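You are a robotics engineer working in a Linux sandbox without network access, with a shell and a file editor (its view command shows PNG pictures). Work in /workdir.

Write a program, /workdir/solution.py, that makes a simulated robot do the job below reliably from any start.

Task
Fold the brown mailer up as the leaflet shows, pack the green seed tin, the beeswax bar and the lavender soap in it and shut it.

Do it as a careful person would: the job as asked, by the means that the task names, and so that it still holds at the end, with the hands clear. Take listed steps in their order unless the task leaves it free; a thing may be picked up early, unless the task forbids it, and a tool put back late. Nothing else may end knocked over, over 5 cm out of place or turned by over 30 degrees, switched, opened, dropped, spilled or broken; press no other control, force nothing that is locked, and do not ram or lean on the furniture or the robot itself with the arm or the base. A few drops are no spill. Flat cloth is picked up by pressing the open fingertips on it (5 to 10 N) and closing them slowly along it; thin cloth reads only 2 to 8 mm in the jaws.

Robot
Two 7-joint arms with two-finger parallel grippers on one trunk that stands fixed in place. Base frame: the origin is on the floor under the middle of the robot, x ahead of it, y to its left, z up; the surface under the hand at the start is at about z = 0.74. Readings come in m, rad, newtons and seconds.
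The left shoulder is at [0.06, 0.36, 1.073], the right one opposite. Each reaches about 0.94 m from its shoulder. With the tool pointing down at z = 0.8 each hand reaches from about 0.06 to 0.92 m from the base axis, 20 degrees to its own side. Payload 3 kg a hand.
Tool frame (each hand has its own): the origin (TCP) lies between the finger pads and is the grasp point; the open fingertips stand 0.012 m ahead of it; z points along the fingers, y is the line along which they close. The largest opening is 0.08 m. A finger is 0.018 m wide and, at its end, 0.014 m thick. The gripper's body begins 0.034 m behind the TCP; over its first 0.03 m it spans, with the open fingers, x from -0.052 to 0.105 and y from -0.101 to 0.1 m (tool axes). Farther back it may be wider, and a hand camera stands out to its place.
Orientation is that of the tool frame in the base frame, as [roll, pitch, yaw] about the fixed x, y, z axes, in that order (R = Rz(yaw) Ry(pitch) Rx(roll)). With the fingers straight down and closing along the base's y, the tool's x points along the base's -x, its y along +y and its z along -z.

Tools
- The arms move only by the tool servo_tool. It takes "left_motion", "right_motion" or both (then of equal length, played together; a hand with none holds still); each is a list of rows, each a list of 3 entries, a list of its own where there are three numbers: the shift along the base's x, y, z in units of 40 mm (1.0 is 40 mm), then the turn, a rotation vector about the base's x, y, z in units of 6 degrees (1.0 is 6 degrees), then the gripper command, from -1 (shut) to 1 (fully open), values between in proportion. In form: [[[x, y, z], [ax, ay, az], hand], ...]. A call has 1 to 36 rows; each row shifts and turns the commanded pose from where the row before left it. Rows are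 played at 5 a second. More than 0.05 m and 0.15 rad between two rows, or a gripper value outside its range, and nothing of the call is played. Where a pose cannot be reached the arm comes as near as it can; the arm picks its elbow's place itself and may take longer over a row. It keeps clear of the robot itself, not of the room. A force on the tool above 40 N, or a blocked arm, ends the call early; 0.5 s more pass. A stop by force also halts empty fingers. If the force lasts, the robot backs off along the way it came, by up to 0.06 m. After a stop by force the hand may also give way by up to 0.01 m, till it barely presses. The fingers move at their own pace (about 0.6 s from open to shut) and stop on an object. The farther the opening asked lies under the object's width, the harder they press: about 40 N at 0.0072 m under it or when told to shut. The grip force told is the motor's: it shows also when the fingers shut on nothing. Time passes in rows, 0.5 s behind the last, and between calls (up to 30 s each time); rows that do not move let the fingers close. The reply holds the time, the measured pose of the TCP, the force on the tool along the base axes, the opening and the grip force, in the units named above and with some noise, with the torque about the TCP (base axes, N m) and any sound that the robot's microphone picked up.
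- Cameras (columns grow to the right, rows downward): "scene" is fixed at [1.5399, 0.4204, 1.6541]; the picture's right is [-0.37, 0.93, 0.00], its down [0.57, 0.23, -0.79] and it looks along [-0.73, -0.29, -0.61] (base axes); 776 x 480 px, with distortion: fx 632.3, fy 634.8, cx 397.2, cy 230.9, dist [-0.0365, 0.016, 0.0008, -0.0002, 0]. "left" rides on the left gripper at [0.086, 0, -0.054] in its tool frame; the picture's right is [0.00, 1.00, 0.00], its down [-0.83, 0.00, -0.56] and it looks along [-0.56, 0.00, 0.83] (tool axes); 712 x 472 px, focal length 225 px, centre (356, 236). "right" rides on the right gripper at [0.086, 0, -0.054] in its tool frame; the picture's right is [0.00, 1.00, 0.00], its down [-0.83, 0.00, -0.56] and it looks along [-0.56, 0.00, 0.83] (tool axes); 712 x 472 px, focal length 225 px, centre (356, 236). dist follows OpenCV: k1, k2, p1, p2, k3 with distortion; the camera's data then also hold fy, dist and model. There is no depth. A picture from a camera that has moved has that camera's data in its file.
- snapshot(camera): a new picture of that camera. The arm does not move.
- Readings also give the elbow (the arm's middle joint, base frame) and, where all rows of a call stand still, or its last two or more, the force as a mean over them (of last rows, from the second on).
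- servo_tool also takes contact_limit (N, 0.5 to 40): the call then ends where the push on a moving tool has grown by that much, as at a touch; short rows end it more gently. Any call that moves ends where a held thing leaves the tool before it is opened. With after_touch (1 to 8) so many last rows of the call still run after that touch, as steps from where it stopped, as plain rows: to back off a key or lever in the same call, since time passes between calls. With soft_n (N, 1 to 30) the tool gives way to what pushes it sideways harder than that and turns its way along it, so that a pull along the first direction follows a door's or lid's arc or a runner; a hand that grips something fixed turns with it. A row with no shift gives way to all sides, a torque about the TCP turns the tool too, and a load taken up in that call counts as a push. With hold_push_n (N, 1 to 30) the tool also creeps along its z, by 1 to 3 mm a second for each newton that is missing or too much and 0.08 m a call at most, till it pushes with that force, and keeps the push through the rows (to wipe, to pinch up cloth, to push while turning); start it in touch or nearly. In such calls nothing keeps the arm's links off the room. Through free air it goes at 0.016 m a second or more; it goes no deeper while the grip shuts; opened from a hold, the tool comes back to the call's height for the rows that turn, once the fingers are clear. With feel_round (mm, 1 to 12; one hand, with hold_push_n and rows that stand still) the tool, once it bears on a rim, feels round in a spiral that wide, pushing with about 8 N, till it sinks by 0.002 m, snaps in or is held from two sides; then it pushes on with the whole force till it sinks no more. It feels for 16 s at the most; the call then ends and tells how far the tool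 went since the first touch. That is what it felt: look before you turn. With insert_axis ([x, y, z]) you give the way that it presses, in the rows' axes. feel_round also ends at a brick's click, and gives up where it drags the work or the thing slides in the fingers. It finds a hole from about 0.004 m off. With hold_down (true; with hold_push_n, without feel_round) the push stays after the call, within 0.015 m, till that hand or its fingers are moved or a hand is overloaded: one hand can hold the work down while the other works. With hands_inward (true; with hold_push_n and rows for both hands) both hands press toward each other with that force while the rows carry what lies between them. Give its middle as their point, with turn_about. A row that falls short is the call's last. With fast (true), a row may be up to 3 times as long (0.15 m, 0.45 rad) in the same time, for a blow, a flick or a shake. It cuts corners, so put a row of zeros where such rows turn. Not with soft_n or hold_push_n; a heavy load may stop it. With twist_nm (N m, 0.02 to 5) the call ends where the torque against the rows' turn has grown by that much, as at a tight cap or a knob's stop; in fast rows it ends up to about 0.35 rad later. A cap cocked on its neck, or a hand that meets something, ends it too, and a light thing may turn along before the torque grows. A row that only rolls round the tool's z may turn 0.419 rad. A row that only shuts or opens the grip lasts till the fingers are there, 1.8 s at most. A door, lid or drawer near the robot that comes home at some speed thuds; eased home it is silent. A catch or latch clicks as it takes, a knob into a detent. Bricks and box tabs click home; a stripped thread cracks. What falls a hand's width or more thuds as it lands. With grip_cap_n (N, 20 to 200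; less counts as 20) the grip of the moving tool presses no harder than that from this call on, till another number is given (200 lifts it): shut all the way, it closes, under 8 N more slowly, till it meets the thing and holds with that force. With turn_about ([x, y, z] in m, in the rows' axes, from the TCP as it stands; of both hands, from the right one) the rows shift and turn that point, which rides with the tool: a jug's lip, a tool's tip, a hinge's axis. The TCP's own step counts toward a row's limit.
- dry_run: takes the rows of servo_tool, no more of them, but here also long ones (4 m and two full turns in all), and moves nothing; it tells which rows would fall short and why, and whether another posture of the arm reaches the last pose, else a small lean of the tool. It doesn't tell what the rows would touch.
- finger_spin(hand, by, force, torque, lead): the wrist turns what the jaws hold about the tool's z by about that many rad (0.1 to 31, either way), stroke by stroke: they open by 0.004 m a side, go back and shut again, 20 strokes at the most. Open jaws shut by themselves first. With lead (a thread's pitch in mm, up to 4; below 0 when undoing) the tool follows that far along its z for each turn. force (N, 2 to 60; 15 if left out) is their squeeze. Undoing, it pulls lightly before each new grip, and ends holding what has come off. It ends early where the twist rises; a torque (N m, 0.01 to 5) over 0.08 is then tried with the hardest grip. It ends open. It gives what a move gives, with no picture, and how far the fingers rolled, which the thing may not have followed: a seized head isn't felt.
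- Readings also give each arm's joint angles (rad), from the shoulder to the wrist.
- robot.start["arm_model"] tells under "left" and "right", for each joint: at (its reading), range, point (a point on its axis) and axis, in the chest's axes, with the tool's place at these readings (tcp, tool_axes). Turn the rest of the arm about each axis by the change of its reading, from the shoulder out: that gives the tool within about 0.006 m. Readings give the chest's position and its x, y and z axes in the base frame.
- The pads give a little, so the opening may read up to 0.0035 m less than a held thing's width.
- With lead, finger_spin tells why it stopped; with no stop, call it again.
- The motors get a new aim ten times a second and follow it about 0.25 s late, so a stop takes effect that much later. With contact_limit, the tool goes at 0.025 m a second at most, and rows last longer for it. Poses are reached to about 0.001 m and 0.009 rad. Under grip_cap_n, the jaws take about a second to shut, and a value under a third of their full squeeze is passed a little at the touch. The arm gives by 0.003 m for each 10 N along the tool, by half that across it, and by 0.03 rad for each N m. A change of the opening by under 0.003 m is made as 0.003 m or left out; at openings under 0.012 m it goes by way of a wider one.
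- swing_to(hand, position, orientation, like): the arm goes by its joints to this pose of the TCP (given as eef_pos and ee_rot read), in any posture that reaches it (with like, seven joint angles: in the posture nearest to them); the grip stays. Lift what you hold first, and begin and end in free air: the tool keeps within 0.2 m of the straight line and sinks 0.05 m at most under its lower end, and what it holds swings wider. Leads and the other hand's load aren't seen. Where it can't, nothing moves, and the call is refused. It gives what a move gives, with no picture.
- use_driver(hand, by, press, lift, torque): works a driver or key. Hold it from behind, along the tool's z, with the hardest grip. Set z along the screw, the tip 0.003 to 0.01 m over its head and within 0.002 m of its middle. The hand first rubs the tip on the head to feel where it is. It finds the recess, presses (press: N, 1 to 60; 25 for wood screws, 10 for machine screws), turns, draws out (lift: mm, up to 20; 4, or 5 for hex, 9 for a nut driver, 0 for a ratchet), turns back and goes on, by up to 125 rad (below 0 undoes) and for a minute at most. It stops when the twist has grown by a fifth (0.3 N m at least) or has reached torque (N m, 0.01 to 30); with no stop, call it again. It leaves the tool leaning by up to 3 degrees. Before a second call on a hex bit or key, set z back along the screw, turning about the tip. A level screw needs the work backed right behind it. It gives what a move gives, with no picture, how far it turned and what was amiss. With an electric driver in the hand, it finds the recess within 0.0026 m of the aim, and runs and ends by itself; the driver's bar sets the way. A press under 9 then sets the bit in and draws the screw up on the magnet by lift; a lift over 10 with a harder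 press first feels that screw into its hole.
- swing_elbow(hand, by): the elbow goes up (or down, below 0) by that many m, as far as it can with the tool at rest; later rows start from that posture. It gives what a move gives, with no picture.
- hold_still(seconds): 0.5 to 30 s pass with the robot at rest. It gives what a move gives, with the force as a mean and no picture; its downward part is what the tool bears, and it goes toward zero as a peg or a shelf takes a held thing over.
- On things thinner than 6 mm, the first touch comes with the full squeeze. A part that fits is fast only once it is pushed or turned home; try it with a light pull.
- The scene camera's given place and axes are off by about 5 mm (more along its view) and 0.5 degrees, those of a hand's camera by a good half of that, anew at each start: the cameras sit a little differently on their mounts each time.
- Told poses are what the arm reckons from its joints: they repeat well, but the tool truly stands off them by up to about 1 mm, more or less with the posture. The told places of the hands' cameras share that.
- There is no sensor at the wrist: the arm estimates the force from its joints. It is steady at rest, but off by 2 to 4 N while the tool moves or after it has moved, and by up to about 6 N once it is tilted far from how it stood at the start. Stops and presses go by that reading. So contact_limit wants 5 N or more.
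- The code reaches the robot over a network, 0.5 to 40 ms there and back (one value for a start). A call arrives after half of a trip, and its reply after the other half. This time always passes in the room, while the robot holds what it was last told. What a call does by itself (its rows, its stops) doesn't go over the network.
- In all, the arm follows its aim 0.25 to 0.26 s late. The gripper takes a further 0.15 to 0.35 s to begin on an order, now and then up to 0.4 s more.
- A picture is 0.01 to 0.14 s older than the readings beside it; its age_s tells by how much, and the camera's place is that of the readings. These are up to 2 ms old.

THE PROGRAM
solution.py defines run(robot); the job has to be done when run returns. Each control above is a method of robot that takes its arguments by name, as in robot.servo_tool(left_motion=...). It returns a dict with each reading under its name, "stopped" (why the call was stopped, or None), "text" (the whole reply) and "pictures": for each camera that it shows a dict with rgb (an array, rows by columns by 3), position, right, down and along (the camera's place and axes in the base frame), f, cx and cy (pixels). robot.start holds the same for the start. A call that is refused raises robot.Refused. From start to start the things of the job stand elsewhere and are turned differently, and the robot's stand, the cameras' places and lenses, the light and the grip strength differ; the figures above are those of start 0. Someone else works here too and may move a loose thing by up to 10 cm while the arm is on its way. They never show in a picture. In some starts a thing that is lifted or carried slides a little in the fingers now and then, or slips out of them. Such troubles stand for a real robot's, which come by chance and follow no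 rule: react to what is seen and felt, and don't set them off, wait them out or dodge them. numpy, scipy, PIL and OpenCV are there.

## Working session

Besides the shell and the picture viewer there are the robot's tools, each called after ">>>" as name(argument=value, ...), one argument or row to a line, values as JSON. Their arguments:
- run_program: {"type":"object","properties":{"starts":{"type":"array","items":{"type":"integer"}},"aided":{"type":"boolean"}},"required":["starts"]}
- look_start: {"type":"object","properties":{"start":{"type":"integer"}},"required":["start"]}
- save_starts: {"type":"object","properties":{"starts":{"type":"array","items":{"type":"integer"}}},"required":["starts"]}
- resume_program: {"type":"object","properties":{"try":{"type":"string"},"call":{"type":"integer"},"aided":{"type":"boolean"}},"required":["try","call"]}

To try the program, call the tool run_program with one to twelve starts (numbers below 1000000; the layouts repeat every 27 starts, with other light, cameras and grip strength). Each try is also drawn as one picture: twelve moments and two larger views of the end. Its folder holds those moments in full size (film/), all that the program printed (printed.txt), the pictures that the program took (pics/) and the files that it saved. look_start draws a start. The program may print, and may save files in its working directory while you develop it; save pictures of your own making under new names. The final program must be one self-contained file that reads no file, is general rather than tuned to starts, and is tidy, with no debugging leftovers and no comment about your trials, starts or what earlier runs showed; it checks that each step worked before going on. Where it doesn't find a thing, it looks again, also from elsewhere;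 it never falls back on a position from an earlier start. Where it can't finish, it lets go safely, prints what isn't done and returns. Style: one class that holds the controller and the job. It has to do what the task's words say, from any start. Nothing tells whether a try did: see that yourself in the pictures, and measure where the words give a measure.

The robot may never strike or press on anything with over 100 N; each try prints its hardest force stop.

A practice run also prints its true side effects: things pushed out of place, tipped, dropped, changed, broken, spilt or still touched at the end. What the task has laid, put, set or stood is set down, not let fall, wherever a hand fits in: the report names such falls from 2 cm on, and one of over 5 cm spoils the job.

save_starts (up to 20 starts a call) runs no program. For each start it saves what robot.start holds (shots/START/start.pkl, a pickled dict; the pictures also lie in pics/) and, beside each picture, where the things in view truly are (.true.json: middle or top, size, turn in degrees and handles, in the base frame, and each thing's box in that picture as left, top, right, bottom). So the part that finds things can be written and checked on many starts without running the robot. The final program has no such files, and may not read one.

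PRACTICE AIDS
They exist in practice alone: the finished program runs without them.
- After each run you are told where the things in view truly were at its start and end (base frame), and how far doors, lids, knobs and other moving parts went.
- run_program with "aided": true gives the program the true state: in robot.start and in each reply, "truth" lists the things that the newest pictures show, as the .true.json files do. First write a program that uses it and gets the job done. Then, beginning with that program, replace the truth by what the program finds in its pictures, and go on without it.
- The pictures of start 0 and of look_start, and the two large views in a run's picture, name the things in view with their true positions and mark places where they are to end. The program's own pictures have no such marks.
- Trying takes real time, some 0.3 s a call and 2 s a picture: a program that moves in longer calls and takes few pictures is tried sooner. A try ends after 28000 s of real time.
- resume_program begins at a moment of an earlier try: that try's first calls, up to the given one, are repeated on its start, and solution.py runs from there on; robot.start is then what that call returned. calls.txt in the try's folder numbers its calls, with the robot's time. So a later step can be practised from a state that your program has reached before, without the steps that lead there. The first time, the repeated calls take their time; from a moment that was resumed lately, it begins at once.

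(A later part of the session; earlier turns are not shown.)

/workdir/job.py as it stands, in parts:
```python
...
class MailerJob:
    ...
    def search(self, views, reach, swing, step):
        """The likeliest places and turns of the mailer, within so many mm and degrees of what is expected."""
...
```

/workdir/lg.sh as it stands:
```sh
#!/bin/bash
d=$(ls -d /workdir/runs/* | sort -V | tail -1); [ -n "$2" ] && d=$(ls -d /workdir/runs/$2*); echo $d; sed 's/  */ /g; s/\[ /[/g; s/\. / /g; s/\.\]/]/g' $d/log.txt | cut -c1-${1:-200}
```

```bash
cd /workdir && ./lg.sh 210 074_start25 | sed -n '/step 13 /,/step 14 /p' | head -42; ./lg.sh 210 074_start15 | sed -n '/step 12 /,/step 13 /p'
```

```text
== step 13 packing the lavender soap at call 529
 530 942s travel:521<park:553<make_way:544 r [660.9 45.1 315.7] e F[0.1 -1.6 1.2] g0.0 
 531 944s travel:521<pick:1005<put_in:1110 l [260.1 -195.7 76.3] e F[-0.2 0.7 -0.1] g0.0 
 532 945s travel:529<pick:1005<put_in:1110 l [260.5 -193.6 77.3] e[0.2 1.3 0.6] F[-0.2 -0.9 -0.8] g61.7 
 535 SEEK lavender soap [324.8 51.5 0 ] 70 ERR [-0.2 0.5 0 ] 0 t0
 535 GOOD lavender soap [324.8 51.5 0 ] 70 moved 51.5 ERR [-0.2 0.5 0 ] 0 t0
 536 948s travel:521<pick:1005<put_in:1110 l [294.4 -208.8 76.7] e F[0.1 -0.4 -0.3] g61.7 
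 537 GOOD lavender soap [324.8 50.9 0 ] 70 moved 0.6 ERR [-0.2 -0.1 0 ] 0 t0
 538 949s pick:1008<put_in:1110<pack:1097 l [295.8 -207.7 30.9] e[0.6 0.5 0.1] F[-0 -1.1 0.1] g61.7 
 539 GOOD lavender soap [324.6 50.8 0 ] 70 moved 0.3 ERR [-0.4 -0.2 0 ] 0 t0
 540 950s pick:1009<put_in:1110<pack:1097 l [295.7 -207.2 16.5] e[0.3 1.1 9.7] F[0.2 -1.5 1.3] g61.6 STOP stopped in row 4 (left hand): the force on the tool changed by as much as was asked; the commanded pose 
 541 952s rise:445<pick:1018<put_in:1110 l [295.4 -208.1 86.5] e[-0.4 -0.8 0 ] F[1.3 -0.4 -2.1] g61.7 
 542 GOOD lavender soap [324.6 51.3 0 ] 70 moved 0.8 ERR [-0.4 0.3 0 ] 0 t0
 543 953s travel:521<pick:1005<put_in:1110 l [294.3 -208.4 76.7] e F[1 -0.6 -0.1] g61.7 
 544 GOOD lavender soap [324.6 51.3 0 ] 70 moved 0.2 ERR [-0.4 0.3 0 ] 0 t0
 545 954s pick:1008<put_in:1110<pack:1097 l [295.4 -208.7 30.9] e[0.4 -0.3 0.2] F[0.9 -0.9 0.2] g61.7 
 546 GOOD lavender soap [324.6 50.7 0 ] 70 moved 0.6 ERR [-0.4 -0.3 0 ] 0 t0
 547 956s pick:1009<put_in:1110<pack:1097 l [295.8 -208.3 16.8] e[0.3 0.1 10.1] F[0.7 -0.6 1.2] g61.7 STOP stopped in row 5 (left hand): the force on the tool changed by as much as was asked; the commanded pose
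 548 957s rise:445<pick:1018<put_in:1110 l [295.6 -209.1 86.3] e[-0.3 -0.9 -0.5] F[0.2 0.2 -1.3] g61.7 
 549 GOOD lavender soap [324.8 51 0 ] 70 moved 0.4 ERR [-0.2 -0 0 ] 0 t0
 550 958s travel:521<pick:1005<put_in:1110 l [295 -208.1 76.9] e F[0.2 0.2 1.4] g61.7 
 551 GOOD lavender soap [324.6 50.6 0 ] 70 moved 0.5 ERR [-0.4 -0.4 0 ] 0 t0
 552 959s pick:1008<put_in:1110<pack:1097 l [295.6 -208.7 30.5] e[-0 -0.3 -0.3] F[1.2 -2.1 0.8] g61.7 
 553 GOOD lavender soap [324.4 50.7 0 ] 70 moved 0.2 ERR [-0.6 -0.3 0 ] 0 t0
 554 961s pick:1009<put_in:1110<pack:1097 l [295.7 -208.6 17.1] e[0.2 -0 10.3] F[0.6 -2.2 1 ] g61.7 STOP stopped in row 4 (left hand): the force on the tool passed its limit at 40 N (the readings are from after
TROUBLE RuntimeError('stopped in row 4 (left hand): the force on the tool passed its limit at 40 N (the readings are from after the stop); the commanded pose is now the measured one') move:420<go:431<pick:1009<
-- packing the lavender soap: fw=90 bw=90 lid=-26 tf=51 rfe=90 rbe=89 row=90 rwt=88 riw=91 rlw=94 lfe=90 lbe=90 low=90 lwt=91 liw=88 llw=95 x=578 y=309 yaw=-99 tinX=253 tinY=78 barX=296 barY=-46 soapX=325 soapY
 555 961s recover:1756<recover:1899<tried:1777 l [295.9 -208.5 17.3] e[0.1 0 0.2] F[0.6 -2.2 0.9] g61.7 | r [660.5 44.8 315.3] e[0 0 -0.1] F[1.3 -0.7 1 ] g0.0 
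 556 963s wait:451<recover:1757<recover:1899 l [295.9 -208.5 17.2] e[0.1 0 0.1] F[0.6 -2.2 0.9] g61.7 | r [660.5 44.8 315.3] e[0 0 -0.1] F[1.4 -0.7 0.9] g0.0 
 557 964s grip:448<let_go:474<recover:1764 l [295.8 -208.5 17.3] e[0.1 0 0.2] F[-0.2 -0.5 -0.4] g77.8 tinX=246 tinY=80 
 558 966s let_go:475<recover:1764<recover:1899 l [288.3 -207.1 96.3] e[-0.3 0.1 -0.5] F[1.7 -0.8 -1.7] g77.8 
 559 970s grip:448<let_go:476<recover:1764 l [288.4 -207.1 96.7] e[-0.2 0.1 -0.1] F[0.6 -1 -1.1] g0.0 
 560 972s rise:445<recover:1768<recover:1899 l [288.8 -207.9 226.5] e[0.2 -0.8 -0.3] F[0.5 -0.5 -2 ] g0.0 
 561 975s travel:521<park:553<recover:1769 l [-187.9 -90.8 315.3] e F[2.5 -0.3 -0.8] g0.0 
 562 978s travel:521<park:553<recover:1769 r [208.3 -27 315.4] e F[0.6 -1.9 1.2] g0.0 
 565 LOOK look:909<recover:1770<recover:1899 1s [270, 12] moved [0.2 -0.2 -0 ] ERR [-0.8 -0.2 -0 ] 
 566 982s travel:521<park:553<make_way:544 r [659.3 45.8 314.8] e F[0.5 -1.1 0.9] g0.0 
 567 984s travel:521<pick:1005<put_in:1110 l [295.6 -208.3 76.5] e F[-0 0.3 -0.9] g0.0 
 568 986s travel:529<pick:1005<put_in:1110 l [294.8 -209.8 77.3] e[-0.6 -1 0.5] F[0.7 -1.8 0.4] g61.8 
 569 GOOD lavender soap [324.7 50.7 0 ] 70 moved 0.3 ERR [-0.3 -0.3 0 ] 0 t0
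 570 987s pick:1008<put_in:1110<pack:1097 l [295 -209.1 31.1] e[-0.3 -0.7 0.3] F[0.4 -0.8 -0.1] g61.8 
 571 GOOD lavender soap [324.6 50.6 0 ] 71 moved 0.2 ERR [-0.4 -0.4 0 ] 1 t0
== step 12 folding the tuck flap at call 490
 491 890s travel:521<take_hold:1210<fold_tuck:1645 r [90.2 -43.2 105.1] e F[-0.2 -0.5 -0.1] g0.0 
 492 891s travel:529<take_hold:1210<fold_tuck:1645 r [89.8 -43.8 104.2] e[-0.2 -0.3 -0.4] F[-0 -0.9 0.3] g36.0 
 495 LOOK look:909<take_hold:1211<fold_tuck:1645 1s [269, 267] moved [0.6 0.2 0.1] ERR [0.2 -0.1 0.3] 
 496 893s take_hold:1212<fold_tuck:1645<tried:1777 r [90.2 -43.6 68.6] e[0.2 -0 -1 ] F[-0.9 -2.3 0.8] g36.0 
 497 895s take_hold:1213<fold_tuck:1645<tried:1777 r [90.3 -22.4 41.6] e[0.3 -0.4 -0.4] F[1 -1.9 0.8] g36.0 
 498 896s grip:448<take_hold:1215<fold_tuck:1645 r [90.4 -22.4 41.6] e[0.4 -0.4 -0.4] F[0.7 -2.1 0.6] g9.5 
 499 901s travel:521<take_hold:1210<fold_tuck:1646 l [-86.5 104 230.9] e F[0.4 -1.4 -1.1] g0.0 
 500 902s travel:529<take_hold:1210<fold_tuck:1646 l [-87.3 104.7 230.9] e[-0.6 0.3 0.1] F[0.7 -1.8 -1.3] g36.0 
 503 LOOK look:909<take_hold:1211<fold_tuck:1646 1s [120, 33] moved [-0.4 -0.3 -0.2] ERR [-0.7 0 -0.1] 
 504 904s take_hold:1212<fold_tuck:1646<tried:1777 l [-87.2 104.7 196.1] e[-0.5 0.4 0.3] F[0.9 -1.1 -0.5] g36.0 
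 505 906s take_hold:1213<fold_tuck:1646<tried:1777 l [-58.2 97.9 177.6] e[-0.2 0.8 0.5] F[0.3 -0.5 -1.2] g36.0 
 506 907s grip:448<take_hold:1215<fold_tuck:1646 l [-57.8 97.4 177.4] e[0.2 0.4 0.3] F[0.5 -0.3 -0.9] g2.8 
 507 913s fold_tuck:1647<tried:1777 l [-57.1 79.2 160.6] e[0.9 -1.6 6.7] F[3.1 -9.4 19.3] g3.2 bw=84 tf=90 
 508 921s wait:451<fold_tuck:1648<tried:1777 l [-56.8 80.3 161 ] e[1.2 -0.5 7 ] F[2.9 -7.1 18.9] g3.2 | r [89 -20.9 43.2] e[-0.7 0.6 1.2] F[-3.7 1.9 1.8] g9.5 llw=97 
 509 923s fold_tuck:1649<tried:1777 l [-57.9 85.8 170.1] e[0.1 0.8 0.4] F[3.8 -1.9 1 ] g2.8 bw=89 lid=-26 tf=60 
 510 924s grip:448<let_go:474<fold_tuck:1650 l [-59.1 85.2 169.8] e[-1.1 0.2 0 ] F[1.1 -0.4 -0.4] g29.7 lid=-20 tf=52 
 511 926s let_go:475<fold_tuck:1650<tried:1777 l [-99.2 70.4 194.5] e[-0.2 0.8 0.5] F[0.7 0.3 -2.4] g29.7 
 512 928s grip:448<let_go:476<fold_tuck:1650 l [-99.2 70.3 194.5] e[-0.2 0.7 0.5] F[0.7 0.2 -2.5] g0.0 
 513 929s grip:448<let_go:474<fold_tuck:1652 r [89.9 -21.9 41.8] e[0.2 -0.5 -0.2] F[-0.6 -1.4 -0.1] g31.5 
 514 931s let_go:475<fold_tuck:1652<tried:1777 r [89.7 -52.8 81.5] e[-0.1 -0.6 0.1] F[0.6 -0.4 -1.7] g31.5 
 515 933s grip:448<let_go:476<fold_tuck:1652 r [89.8 -52.9 81.4] e[-0 -0.7 -0 ] F[-0 -1.8 -1.3] g0.0 
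 516 936s travel:521<park:553<fold_tuck:1653 l [-184.7 -97.5 314.6] e F[0.4 -0.2 -1.3] g0.0 
 517 940s travel:521<park:553<fold_tuck:1653 r [208.2 -21 315.2] e F[1.3 1 0.5] g0.0 
 520 LOOK look:909<fold_tuck:1654<tried:1777 2s [264, 46] moved [-0.7 -0.1 0.1] tf=135 lid=-21 ERR [-0.6 -0.1 0.1] tf=83
-- folding the tuck flap: fw=90 bw=89 lid=-20 tf=52 rfe=90 rbe=90 row=90 rwt=90 riw=89 rlw=92 lfe=90 lbe=90 low=90 lwt=91 liw=88 llw=96 x=580 y=201 yaw=-101 tinX=284 tinY=-34 barX=305 barY=55 soapX=373 soapY=-4
 521 947s travel:521<take_hold:1210<fold_tuck:1645 r [90.1 -43.6 105 ] e F[0.5 -1.1 0.3] g0.0 
 522 948s travel:529<take_hold:1210<fold_tuck:1645 r [90.2 -43.6 104.5] e[0.2 -0 -0 ] F[0.6 -1.2 0.6] g36.0 
 525 LOOK look:909<take_hold:1211<fold_tuck:1645 1s [254, 6] moved [0.6 -0 0.1] ERR [-0 -0.2 0.1] tf=84
 526 950s take_hold:1212<fold_tuck:1645<tried:1777 r [90.3 -43.5 69.3] e[0.3 -0 -0.2] F[-0.8 -2.6 0.8] g36.0 
 527 952s take_hold:1213<fold_tuck:1645<tried:1777 r [90.3 -22 42.1] e[0.3 0 0.1] F[-0.6 -1.2 0.6] g36.0 
 528 954s grip:448<take_hold:1215<fold_tuck:1645 r [90.2 -22 42.1] e[0.2 0 0.1] F[-0.5 -1.1 0.5] g9.5 
 529 956s travel:521<take_hold:1210<fold_tuck:1646 l [-86.8 50.1 248.7] e F[1.5 -1.3 -1.5] g0.0 
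 530 957s travel:529<take_hold:1210<fold_tuck:1646 l [-86.7 49.6 168.1] e[-0 -0.4 -0.3] F[1 -0.9 -0.4] g36.0 
 533 LOOK look:909<take_hold:1211<fold_tuck:1646 1s [100, 37, 33] moved [-0.6 -1 -0.1] ERR [-0.4 -0.4 0 ] tf=83
 534 960s take_hold:1212<fold_tuck:1646<tried:1777 l [-86.9 50.2 134.3] e[-0.2 -0.1 0.1] F[1.2 -0.3 -1 ] g36.0 
 535 962s take_hold:1213<fold_tuck:1646<tried:1777 l [-69.3 63.6 138.3] e[-11.3 -5.4 -3.1] F[-2.3 0.6 -1.7] g36.0 llw=129 x=585 y=195 yaw=-104 STOP stopped in row 5 (left hand): the force on the tool changed by
TROUBLE RuntimeError('the fingers came down on the card') take_hold:1214<fold_tuck:1646
-- folding the tuck flap: fw=89 bw=89 lid=-21 tf=52 rfe=90 rbe=90 row=90 rwt=90 riw=90 rlw=92 lfe=90 lbe=90 low=90 lwt=91 liw=88 llw=129 x=585 y=195 yaw=-104 tinX=284 tinY=-34 barX=305 barY=55 soapX=373 soapY=-
 536 962s recover:1756<recover:1899<tried:1777 l [-68 62.7 138.3] e[1.3 -0.9 -0 ] F[-2.7 0.6 -0.9] g36.0 | r [92.1 -20.2 41.9] e[0 -0.1 0 ] F[1.8 -1.5 1 ] g9.8 llw=134 
 537 964s wait:451<recover:1757<recover:1899 l [-68 62.7 138.2] e[1.3 -0.9 -0.1] F[-2.6 0.4 -0.9] g36.0 | r [92.1 -20.2 41.9] e[0 -0.1 0 ] F[1.7 -1.5 1.1] g9.8 
 538 965s grip:448<let_go:474<recover:1764 l [-68.8 62.4 139.3] e[0.5 -1.2 1 ] F[-2.4 0.4 -0.2] g51.8 lid=-22 llw=138 y=193 
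 539 967s let_go:475<recover:1764<recover:1899 l [-133.2 19.3 122.6] e[1.3 -0.8 0.1] F[1.2 -0.5 -0.7] g52.2 lid=-20 llw=96 x=583 y=196 
 540 970s grip:448<let_go:476<recover:1764 l [-133.1 19.3 122.6] e[1.4 -0.8 0.1] F[1.1 -0.6 -0.6] g0.0 
 541 971s grip:448<let_go:474<recover:1764 r [91.6 -20.3 41.9] e[-0.5 -0.2 -0 ] F[-0.2 -1.5 -0.1] g25.5 rwt=89 
 542 973s let_go:475<recover:1764<recover:1899 r [91.5 -68.9 105 ] e[0.4 0.2 -0.2] F[-0.6 -1.2 -0.7] g25.5 
 543 974s grip:448<let_go:476<recover:1764 r [91.4 -69.2 105 ] e[0.2 -0.2 -0.2] F[-0.7 -1.5 -0.4] g0.0 
 544 977s rise:445<recover:1768<recover:1899 l [-132 19.3 252.4] e[2.6 -0.7 -0.1] F[0.9 -0.4 -3 ] g0.0 
 545 979s rise:445<recover:1768<recover:1899 r [91.1 -69.3 234.9] e[-0.1 -0.2 -0.3] F[-0.7 -1.7 0 ] g0.0 
 546 981s travel:521<park:553<recover:1769 l [-185.2 -96.8 315.5] e F[1.3 -0.2 -1.7] g0.0 
 547 985s travel:521<park:553<recover:1769 r [207.8 -21.2 315.4] e F[-0.7 -0.2 0.2] g0.0 
 550 LOOK look:909<recover:1770<recover:1899 2s [257, -45] moved [3.5 -3.8 -1.7] lid=-22 tf=131 ERR [-0.8 -0.1 0.2] tf=79
 551 992s travel:521<take_hold:1210<fold_tuck:1645 r [89.9 -43.6 105.2] e F[-0.2 -0.9 0.6] g0.0 
 552 993s travel:529<take_hold:1210<fold_tuck:1645 r [90 -43.3 104.1] e[-0 0.2 -0.5] F[-0 -0.4 0.7] g36.0 
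 555 LOOK look:909<take_hold:1211<fold_tuck:1645 1s [253, -34] moved [0.5 0 0.1] ERR [-0.3 -0.1 0.2] tf=73
 556 996s take_hold:1212<fold_tuck:1645<tried:1777 r [90.4 -43.8 69.6] e[0.4 -0.3 0 ] F[0.2 -1.9 1.2] g36.0 
 557 998s take_hold:1213<fold_tuck:1645<tried:1777 r [89.8 -21.6 41.6] e[-0.2 0.4 -0.4] F[-0.9 -2.7 0.3] g36.0 
 558 999s grip:448<take_hold:1215<fold_tuck:1645 r [89.8 -21.7 41.6] e[-0.2 0.3 -0.4] F[-0.8 -2.6 0.3] g9.5 
 559 1001s travel:521<take_hold:1210<fold_tuck:1646 l [-86.9 46.7 257.5] e F[1 -0.9 -1 ] g0.0 
 560 1003s travel:529<take_hold:1210<fold_tuck:1646 l [-86.3 46.4 176.6] e[0.4 -0.1 -0.4] F[0.2 -0.3 -1.6] g36.0 
 563 LOOK look:909<take_hold:1211<fold_tuck:1646 1s [110, 31, -26] moved [-0.5 -0.5 -0.1] ERR [-0.5 -0.5 0.3] tf=65
 564 1005s take_hold:1212<fold_tuck:1646<tried:1777 l [-85.8 44.5 147.6] e[0.9 -0.4 -0.5] F[0.7 -1.2 0.1] g36.0 
 565 1007s take_hold:1213<fold_tuck:1646<tried:1777 l [-59.7 64.4 149.1] e[-1.7 -0.5 -0.6] F[-5.6 -2.1 -2.4] g36.0 lid=-24 llw=143 x=586 y=193 
 566 1008s grip:448<take_hold:1215<fold_tuck:1646 l [-59.4 64.1 148.5] e[-1.4 -0.8 -1.2] F[-3.6 -2.7 -2.2] g0.0 llw=128 
TROUBLE RuntimeError('the jaws missed the card') take_hold:1217<fold_tuck:1646
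-- folding the tuck flap: fw=89 bw=89 lid=-22 tf=52 rfe=90 rbe=90 row=90 rwt=89 riw=91 rlw=92 lfe=90 lbe=90 low=90 lwt=91 liw=88 llw=128 x=586 y=193 yaw=-105 tinX=284 tinY=-34 barX=305 barY=55 soapX=373 soapY=-
 567 1009s recover:1756<recover:1899<tried:1777 l [-59.3 63.4 148.5] e[0.2 -0.7 -0 ] F[-2.4 -1.6 -2.3] g0.0 | r [90.9 -20.8 41.4] e[0.3 -0.2 0 ] F[0.1 -1.4 -0.3] g9.5 
 568 1010s wait:451<recover:1757<recover:1899 l [-59.2 63.3 148.4] e[0.2 -0.8 -0.1] F[-2.6 -1.5 -2.1] g0.0 | r [90.9 -20.5 41.4] e[0.3 0.1 0 ] F[0.4 -1.6 -0.3] g9.5 
 569 1011s grip:448<let_go:474<recover:1764 l [-59.3 63.3 148.4] e[0.1 -0.8 -0.1] F[-2.7 -1.5 -2.1] g0.0 
 570 1013s let_go:475<recover:1764<recover:1899 l [-124.3 18 145.5] e[0.5 -0.1 0 ] F[1.1 -0.6 -1.7] g0.0 lid=-20 llw=96 
 571 1014s grip:448<let_go:476<recover:1764 l [-124.3 17.9 145.2] e[0.5 -0.2 -0.3] F[0.9 -0.7 -1.7] g0.0 
 572 1015s grip:448<let_go:474<recover:1764 r [90.6 -20.5 41.3] e[-0 0.1 -0.1] F[-1 -1.6 -0.3] g25.5 
 573 1017s let_go:475<recover:1764<recover:1899 r [90 -69.9 103.5] e[-0.3 0 -0.9] F[0.1 -0.9 -0.6] g25.5 
 574 1019s grip:448<let_go:476<recover:1764 r [90 -70 103.8] e[-0.3 -0.1 -0.6] F[0.6 -1.1 -0.2] g0.0 
 575 1021s rise:445<recover:1768<recover:1899 l [-124.5 17.5 274.1] e[0.3 -0.6 -1.4] F[0.7 -1.7 -1.7] g0.0 
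 576 1023s rise:445<recover:1768<recover:1899 r [90.5 -70.1 234.2] e[0.2 -0.1 -0.2] F[-0.7 -2.3 -1 ] g0.0 
 577 1026s travel:521<park:553<recover:1769 l [-181.9 -105.1 315.2] e F[0.9 0.1 -0.1] g0.0 
 578 1030s travel:521<park:553<recover:1769 r [208.7 -16.5 315.5] e F[-0 -0.3 -0.2] g0.0 
 581 LOOK look:909<recover:1770<recover:1899 2s [267, 67] moved [1.5 -2.1 -0.9] lid=-19 tf=52 ERR [-1 -0.3 0.3] 
== ok folding the tuck flap tries 3 real 212s
== step 13 packing the lavender soap at call 581
```

```bash
cd /workdir && grep -H "GOOD" runs/0[6-9]*/log.txt | awk '{for(i=1;i<=NF;i++) if($i=="moved" && $(i+1)>22) print}' | sed 's/  */ /g; s#runs/##; s#/log.txt##' | cut -c1-140; grep -H LOOK runs/07[1-4]*/log.txt | python3 -c "
import sys,re
for l in sys.stdin:
    m=re.search(r'moved \[([^\]]*)\]',l); v=[float(x) for x in m[1].split()]
    if (v[0]**2+v[1]**2)**.5>35 and 'push_round' not in l: print(re.sub(' +',' ',l)[5:150].strip())
"
```

```text
071_start4: 195 GOOD beeswax bar [711.2 503.8 0. ] 60 moved 22.9 ERR [ 0.2 -0.2 0. ] 0 t0
073_start14: 34 GOOD green seed tin [922.5 10.2 0. ] 56 moved 85.6 ERR [-7.5 12.2 0. ] 2 t0
073_start7: 34 GOOD beeswax bar [1032.7 185.2 0. ] 96 moved 327.7 ERR [202.7 279.2 0. ] -47 t0
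073_start7: 38 GOOD beeswax bar [830.1 -94.1 0. ] 143 moved 367.1 ERR [ 0.1 -0.1 0. ] 0 t0
074_start10: 520 GOOD lavender soap [215.3 149.7 0. ] 189 moved 96.7 ERR [-0.7 0.7 0. ] 2 t0
074_start15: 20 GOOD lavender soap [249.2 205.5 0. ] 10 moved 65.4 ERR [-0.8 0.5 0. ] -1 t0
074_start25: 535 GOOD lavender soap [324.8 51.5 0. ] 70 moved 51.5 ERR [-0.2 0.5 0. ] 0 t0
074_start25: 595 GOOD green seed tin [245.2 80.7 0. ] 168 moved 111.6 ERR [-0.8 0.7 0. ] -1 t0
074_start7: 20 GOOD lavender soap [273.7 267.1 0. ] 49 moved 82.7 ERR [0.7 1.1 0. ] -0 t0
071_start25/log.txt: 67 LOOK look:873<recover:1684 6s [90, 95] moved [-29.3 128.7 -21.5] fw=31 bw=-10 lid=-12 tf=-23 rfe=5 rbe=-21 row=7 rwt=-9 r
071_start25/log.txt: 72 LOOK look:873<recover:1686 20s [47, 69, 69, 154, 129] moved [ 63. 115.9 -36.9] fw=129 bw=-15 lid=-18 tf=140 rfe=-19 rbe=1
071_start25/log.txt: 100 LOOK look:873<lay_out:1252 1s [17, 21, 16, 67, 22] moved [29.4 59. 30.7] ERR [ 62.7 303.5 -27.9] fw=132 bw=-16 lid=-19 t
```

```bash
cd /workdir && for s in 25 4 7 12 15 10 0 3; do echo "## $s"; ./lg.sh 400 074_start$s | grep -v "^--" | grep -E "(soap|tin|bar|leaflet)[XY]=" | grep -vE "set_down|clear_table:105[34]|put_in:11(1[1-9]|2)|survey" | sed 's/ F\[[^]]*\]//g; s/ e\[[^]]*\]//g' | cut -c1-190; done
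```

```text
## 25
 52 73s grip:448<pick:1011<clear_table:1046 l [266.6 -195.4 9.8] g42.5 tinX=923 
 167 250s carry:1270<settle:1236<crease_back:1423 l [-184.1 -133.4 38.9] g2.6 x=401 y=138 yaw=-6 tinX=254 tinY=77 soapX=325 soapY=54 
 215 338s press:460<pin:1374<drag:1247 r [-0.5 -7.7 3.7] g0.0 fw=40 lfe=3 tilt=1 soapY=51 
 557 964s grip:448<let_go:474<recover:1764 l [295.8 -208.5 17.3] g77.8 tinX=246 tinY=80 
 650 1091s carry:1270<settle:1236<shut:1664 l [206.8 -57.6 38.3] g2.6 x=487 y=164 yaw=0 tinX=534 tinY=164 barX=485 barY=166 soapX=439 soapY=165 
 663 1116s shut:1672<tried:1777 r [0.1 -56.6 104.9] g0.0 bw=91 lid=56 tf=60 tinY=161 barX=487 barY=164 soapY=163 
 664 1118s travel:521<shut:1674<tried:1777 l [0 120.1 129.5] e g0.0 tinX=536 
 670 1128s shut:1679<tried:1777 r [0.1 -56.4 105.1] g0.0 lid=51 tf=70 x=489 y=167 tinY=166 barY=168 soapX=441 soapY=168 
## 4
 609 1072s grip:448<take_hold:1215<carry:1265 l [0.6 -50.7 38.7] g2.6 tinX=684 barX=676 
 610 1078s carry:1270<settle:1236<shut:1664 l [82.7 -30.1 38.5] g2.6 x=656 y=11 yaw=0 tinX=701 tinY=13 barX=654 barY=13 soapX=605 soapY=13 
 622 1100s shut:1672<tried:1777 r [2 -56.7 105.3] g0.0 bw=91 lid=57 tf=59 y=9 tinX=703 tinY=11 barY=10 soapY=11 
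 629 1112s shut:1679<tried:1777 r [2.6 -57.6 105.2] g0.0 lid=51 tf=69 x=658 y=15 tinY=17 barX=657 barY=15 soapY=16 
 631 1114s shut:1683<tried:1777 l [0.4 65.3 34.6] g0.0 | r [2.3 -42.2 90.8] g0.0 tf=107 soapX=607 
 643 1129s shut:1694<tried:1777 r [2.5 -38.2 63.7] g0.0 lid=90 tf=89 tinX=705 
## 7
 17 26s pick:1008<clear_table:1046<tried:1777 l [122.9 -172.6 31.7] g62.0 soapX=273 soapY=266 
 82 112s grip:448<pick:1011<clear_table:1046 l [-335.9 168.8 9.2] g60.8 tinX=937 
 212 324s carry:1270<settle:1236<crease_back:1423 l [-95.3 -73.2 38.6] g2.7 x=478 y=167 yaw=-10 soapX=285 soapY=116 
 616 1047s pick:1012<put_in:1110<pack:1097 l [177.5 -287.2 19.2] g33.5 barY=42 
 639 1080s carry:1270<settle:1236<shut:1664 r [135.3 -77 41.6] g2.7 x=537 y=131 yaw=0 tinX=584 tinY=132 barX=537 barY=131 soapX=489 soapY=133 
 650 1100s shut:1672<tried:1777 r [0.8 -57.6 104.5] g0.0 bw=91 lid=57 tf=58 y=128 tinY=129 barY=128 soapY=130 
 658 1112s shut:1679<tried:1777 r [1.2 -57.6 104.6] g0.0 lid=51 tf=69 y=132 tinY=134 barY=132 soapY=134 
## 12
 574 1015s carry:1270<settle:1236<shut:1664 r [88.3 -8.1 38.1] g2.7 x=658 y=17 yaw=0 tinX=704 tinY=16 barX=656 barY=17 soapX=609 soapY=18 
 593 1048s shut:1679<tried:1777 r [1 -57.6 105.7] g0.0 lid=50 tf=69 y=22 tinY=21 barY=22 soapY=22 
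 602 1057s shut:1689<tried:1777 r [0.4 -65.2 68.3] g0.0 tf=105 y=20 barY=20 
 605 1060s shut:1692<tried:1777 r [0.7 -37.7 110.3] g0.0 tinY=19 soapY=20 
 608 1066s shut:1695<tried:1777 l [-0.3 85.2 100.1] g0.0 tinY=21 soapY=22 
## 15
 17 23s pick:1008<clear_table:1046<tried:1777 r [-72.6 312.8 30.9] g61.9 soapX=250 soapY=205 
 59 78s grip:448<pick:1011<clear_table:1046 l [191.6 -233.4 9.6] g42.3 tinY=200 
 665 1154s carry:1270<settle:1236<shut:1664 r [128.9 -7 39.1] g2.8 x=546 y=121 yaw=0 tinX=593 tinY=122 barX=545 barY=122 soapX=498 soapY=122 
 676 1173s shut:1672<tried:1777 r [0.9 -57.1 105.9] g0.7 bw=91 lid=57 tf=58 y=117 tinY=117 barY=117 soapY=117 
 684 1186s shut:1679<tried:1777 r [1 -57.7 105.4] g0.7 lid=51 tf=67 y=122 tinY=122 barY=122 soapY=122 
## 10
 21 28s grip:448<pick:1011<clear_table:1046 l [-306.3 175.7 10.5] g42.6 tinX=854 tinY=16 
 43 63s travel:521<pick:1005<clear_table:1046 l [-354.6 57.2 79.2] e g58.6 soapX=277 soapY=149 
 180 288s carry:1270<settle:1236<crease_back:1423 l [-96 -43.7 38.4] g2.6 x=461 y=189 soapX=216 
## 0
 649 1080s grip:448<pick:1011<put_in:1110 l [-24.2 -320.6 6.2] g39.5 soapY=112 
 720 1173s carry:1270<settle:1236<shut:1664 r [89.4 -51.7 39.1] g2.7 x=561 y=40 yaw=0 tinX=607 tinY=39 barX=559 barY=41 soapX=512 soapY=43 
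 731 1192s shut:1672<tried:1777 r [0.4 -57.8 105 ] g0.0 lid=57 tf=58 y=38 tinX=609 tinY=37 barY=38 soapY=41 
 738 1204s shut:1679<tried:1777 r [0.3 -57.5 104.8] g0.0 lid=52 tf=66 x=563 y=44 tinX=611 tinY=42 barX=561 barY=44 soapY=47 
## 3
 473 899s grip:448<pick:1011<put_in:1110 l [188.2 -321 7.3] g39.5 soapY=-93 
 544 997s carry:1270<settle:1236<shut:1664 r [53.5 -51.3 39.1] g2.8 x=560 yaw=0 tinX=606 tinY=82 barX=559 soapX=512 soapY=84 
 555 1016s shut:1672<tried:1777 r [-0 -57.8 105.2] g0.0 lid=56 tf=61 tinY=80 barY=83 soapY=82 
 556 1018s travel:521<shut:1674<tried:1777 l [0.1 119.7 130.6] e g0.0 tf=60 tinY=82 
 561 1024s shut:1677<tried:1777 l [-0.2 64.3 33.6] g0.0 barY=85 
 562 1028s shut:1679<tried:1777 r [0.2 -58 105.6] g0.0 lid=51 tf=69 y=87 tinX=608 tinY=85 barY=87 soapY=86 
 574 1041s shut:1692<tried:1777 r [-0 -38.6 109.8] g0.0 tinY=83 
 577 1047s shut:1695<tried:1777 l [0.2 85.2 99.5] g0.0 y=87 tinY=85 
```

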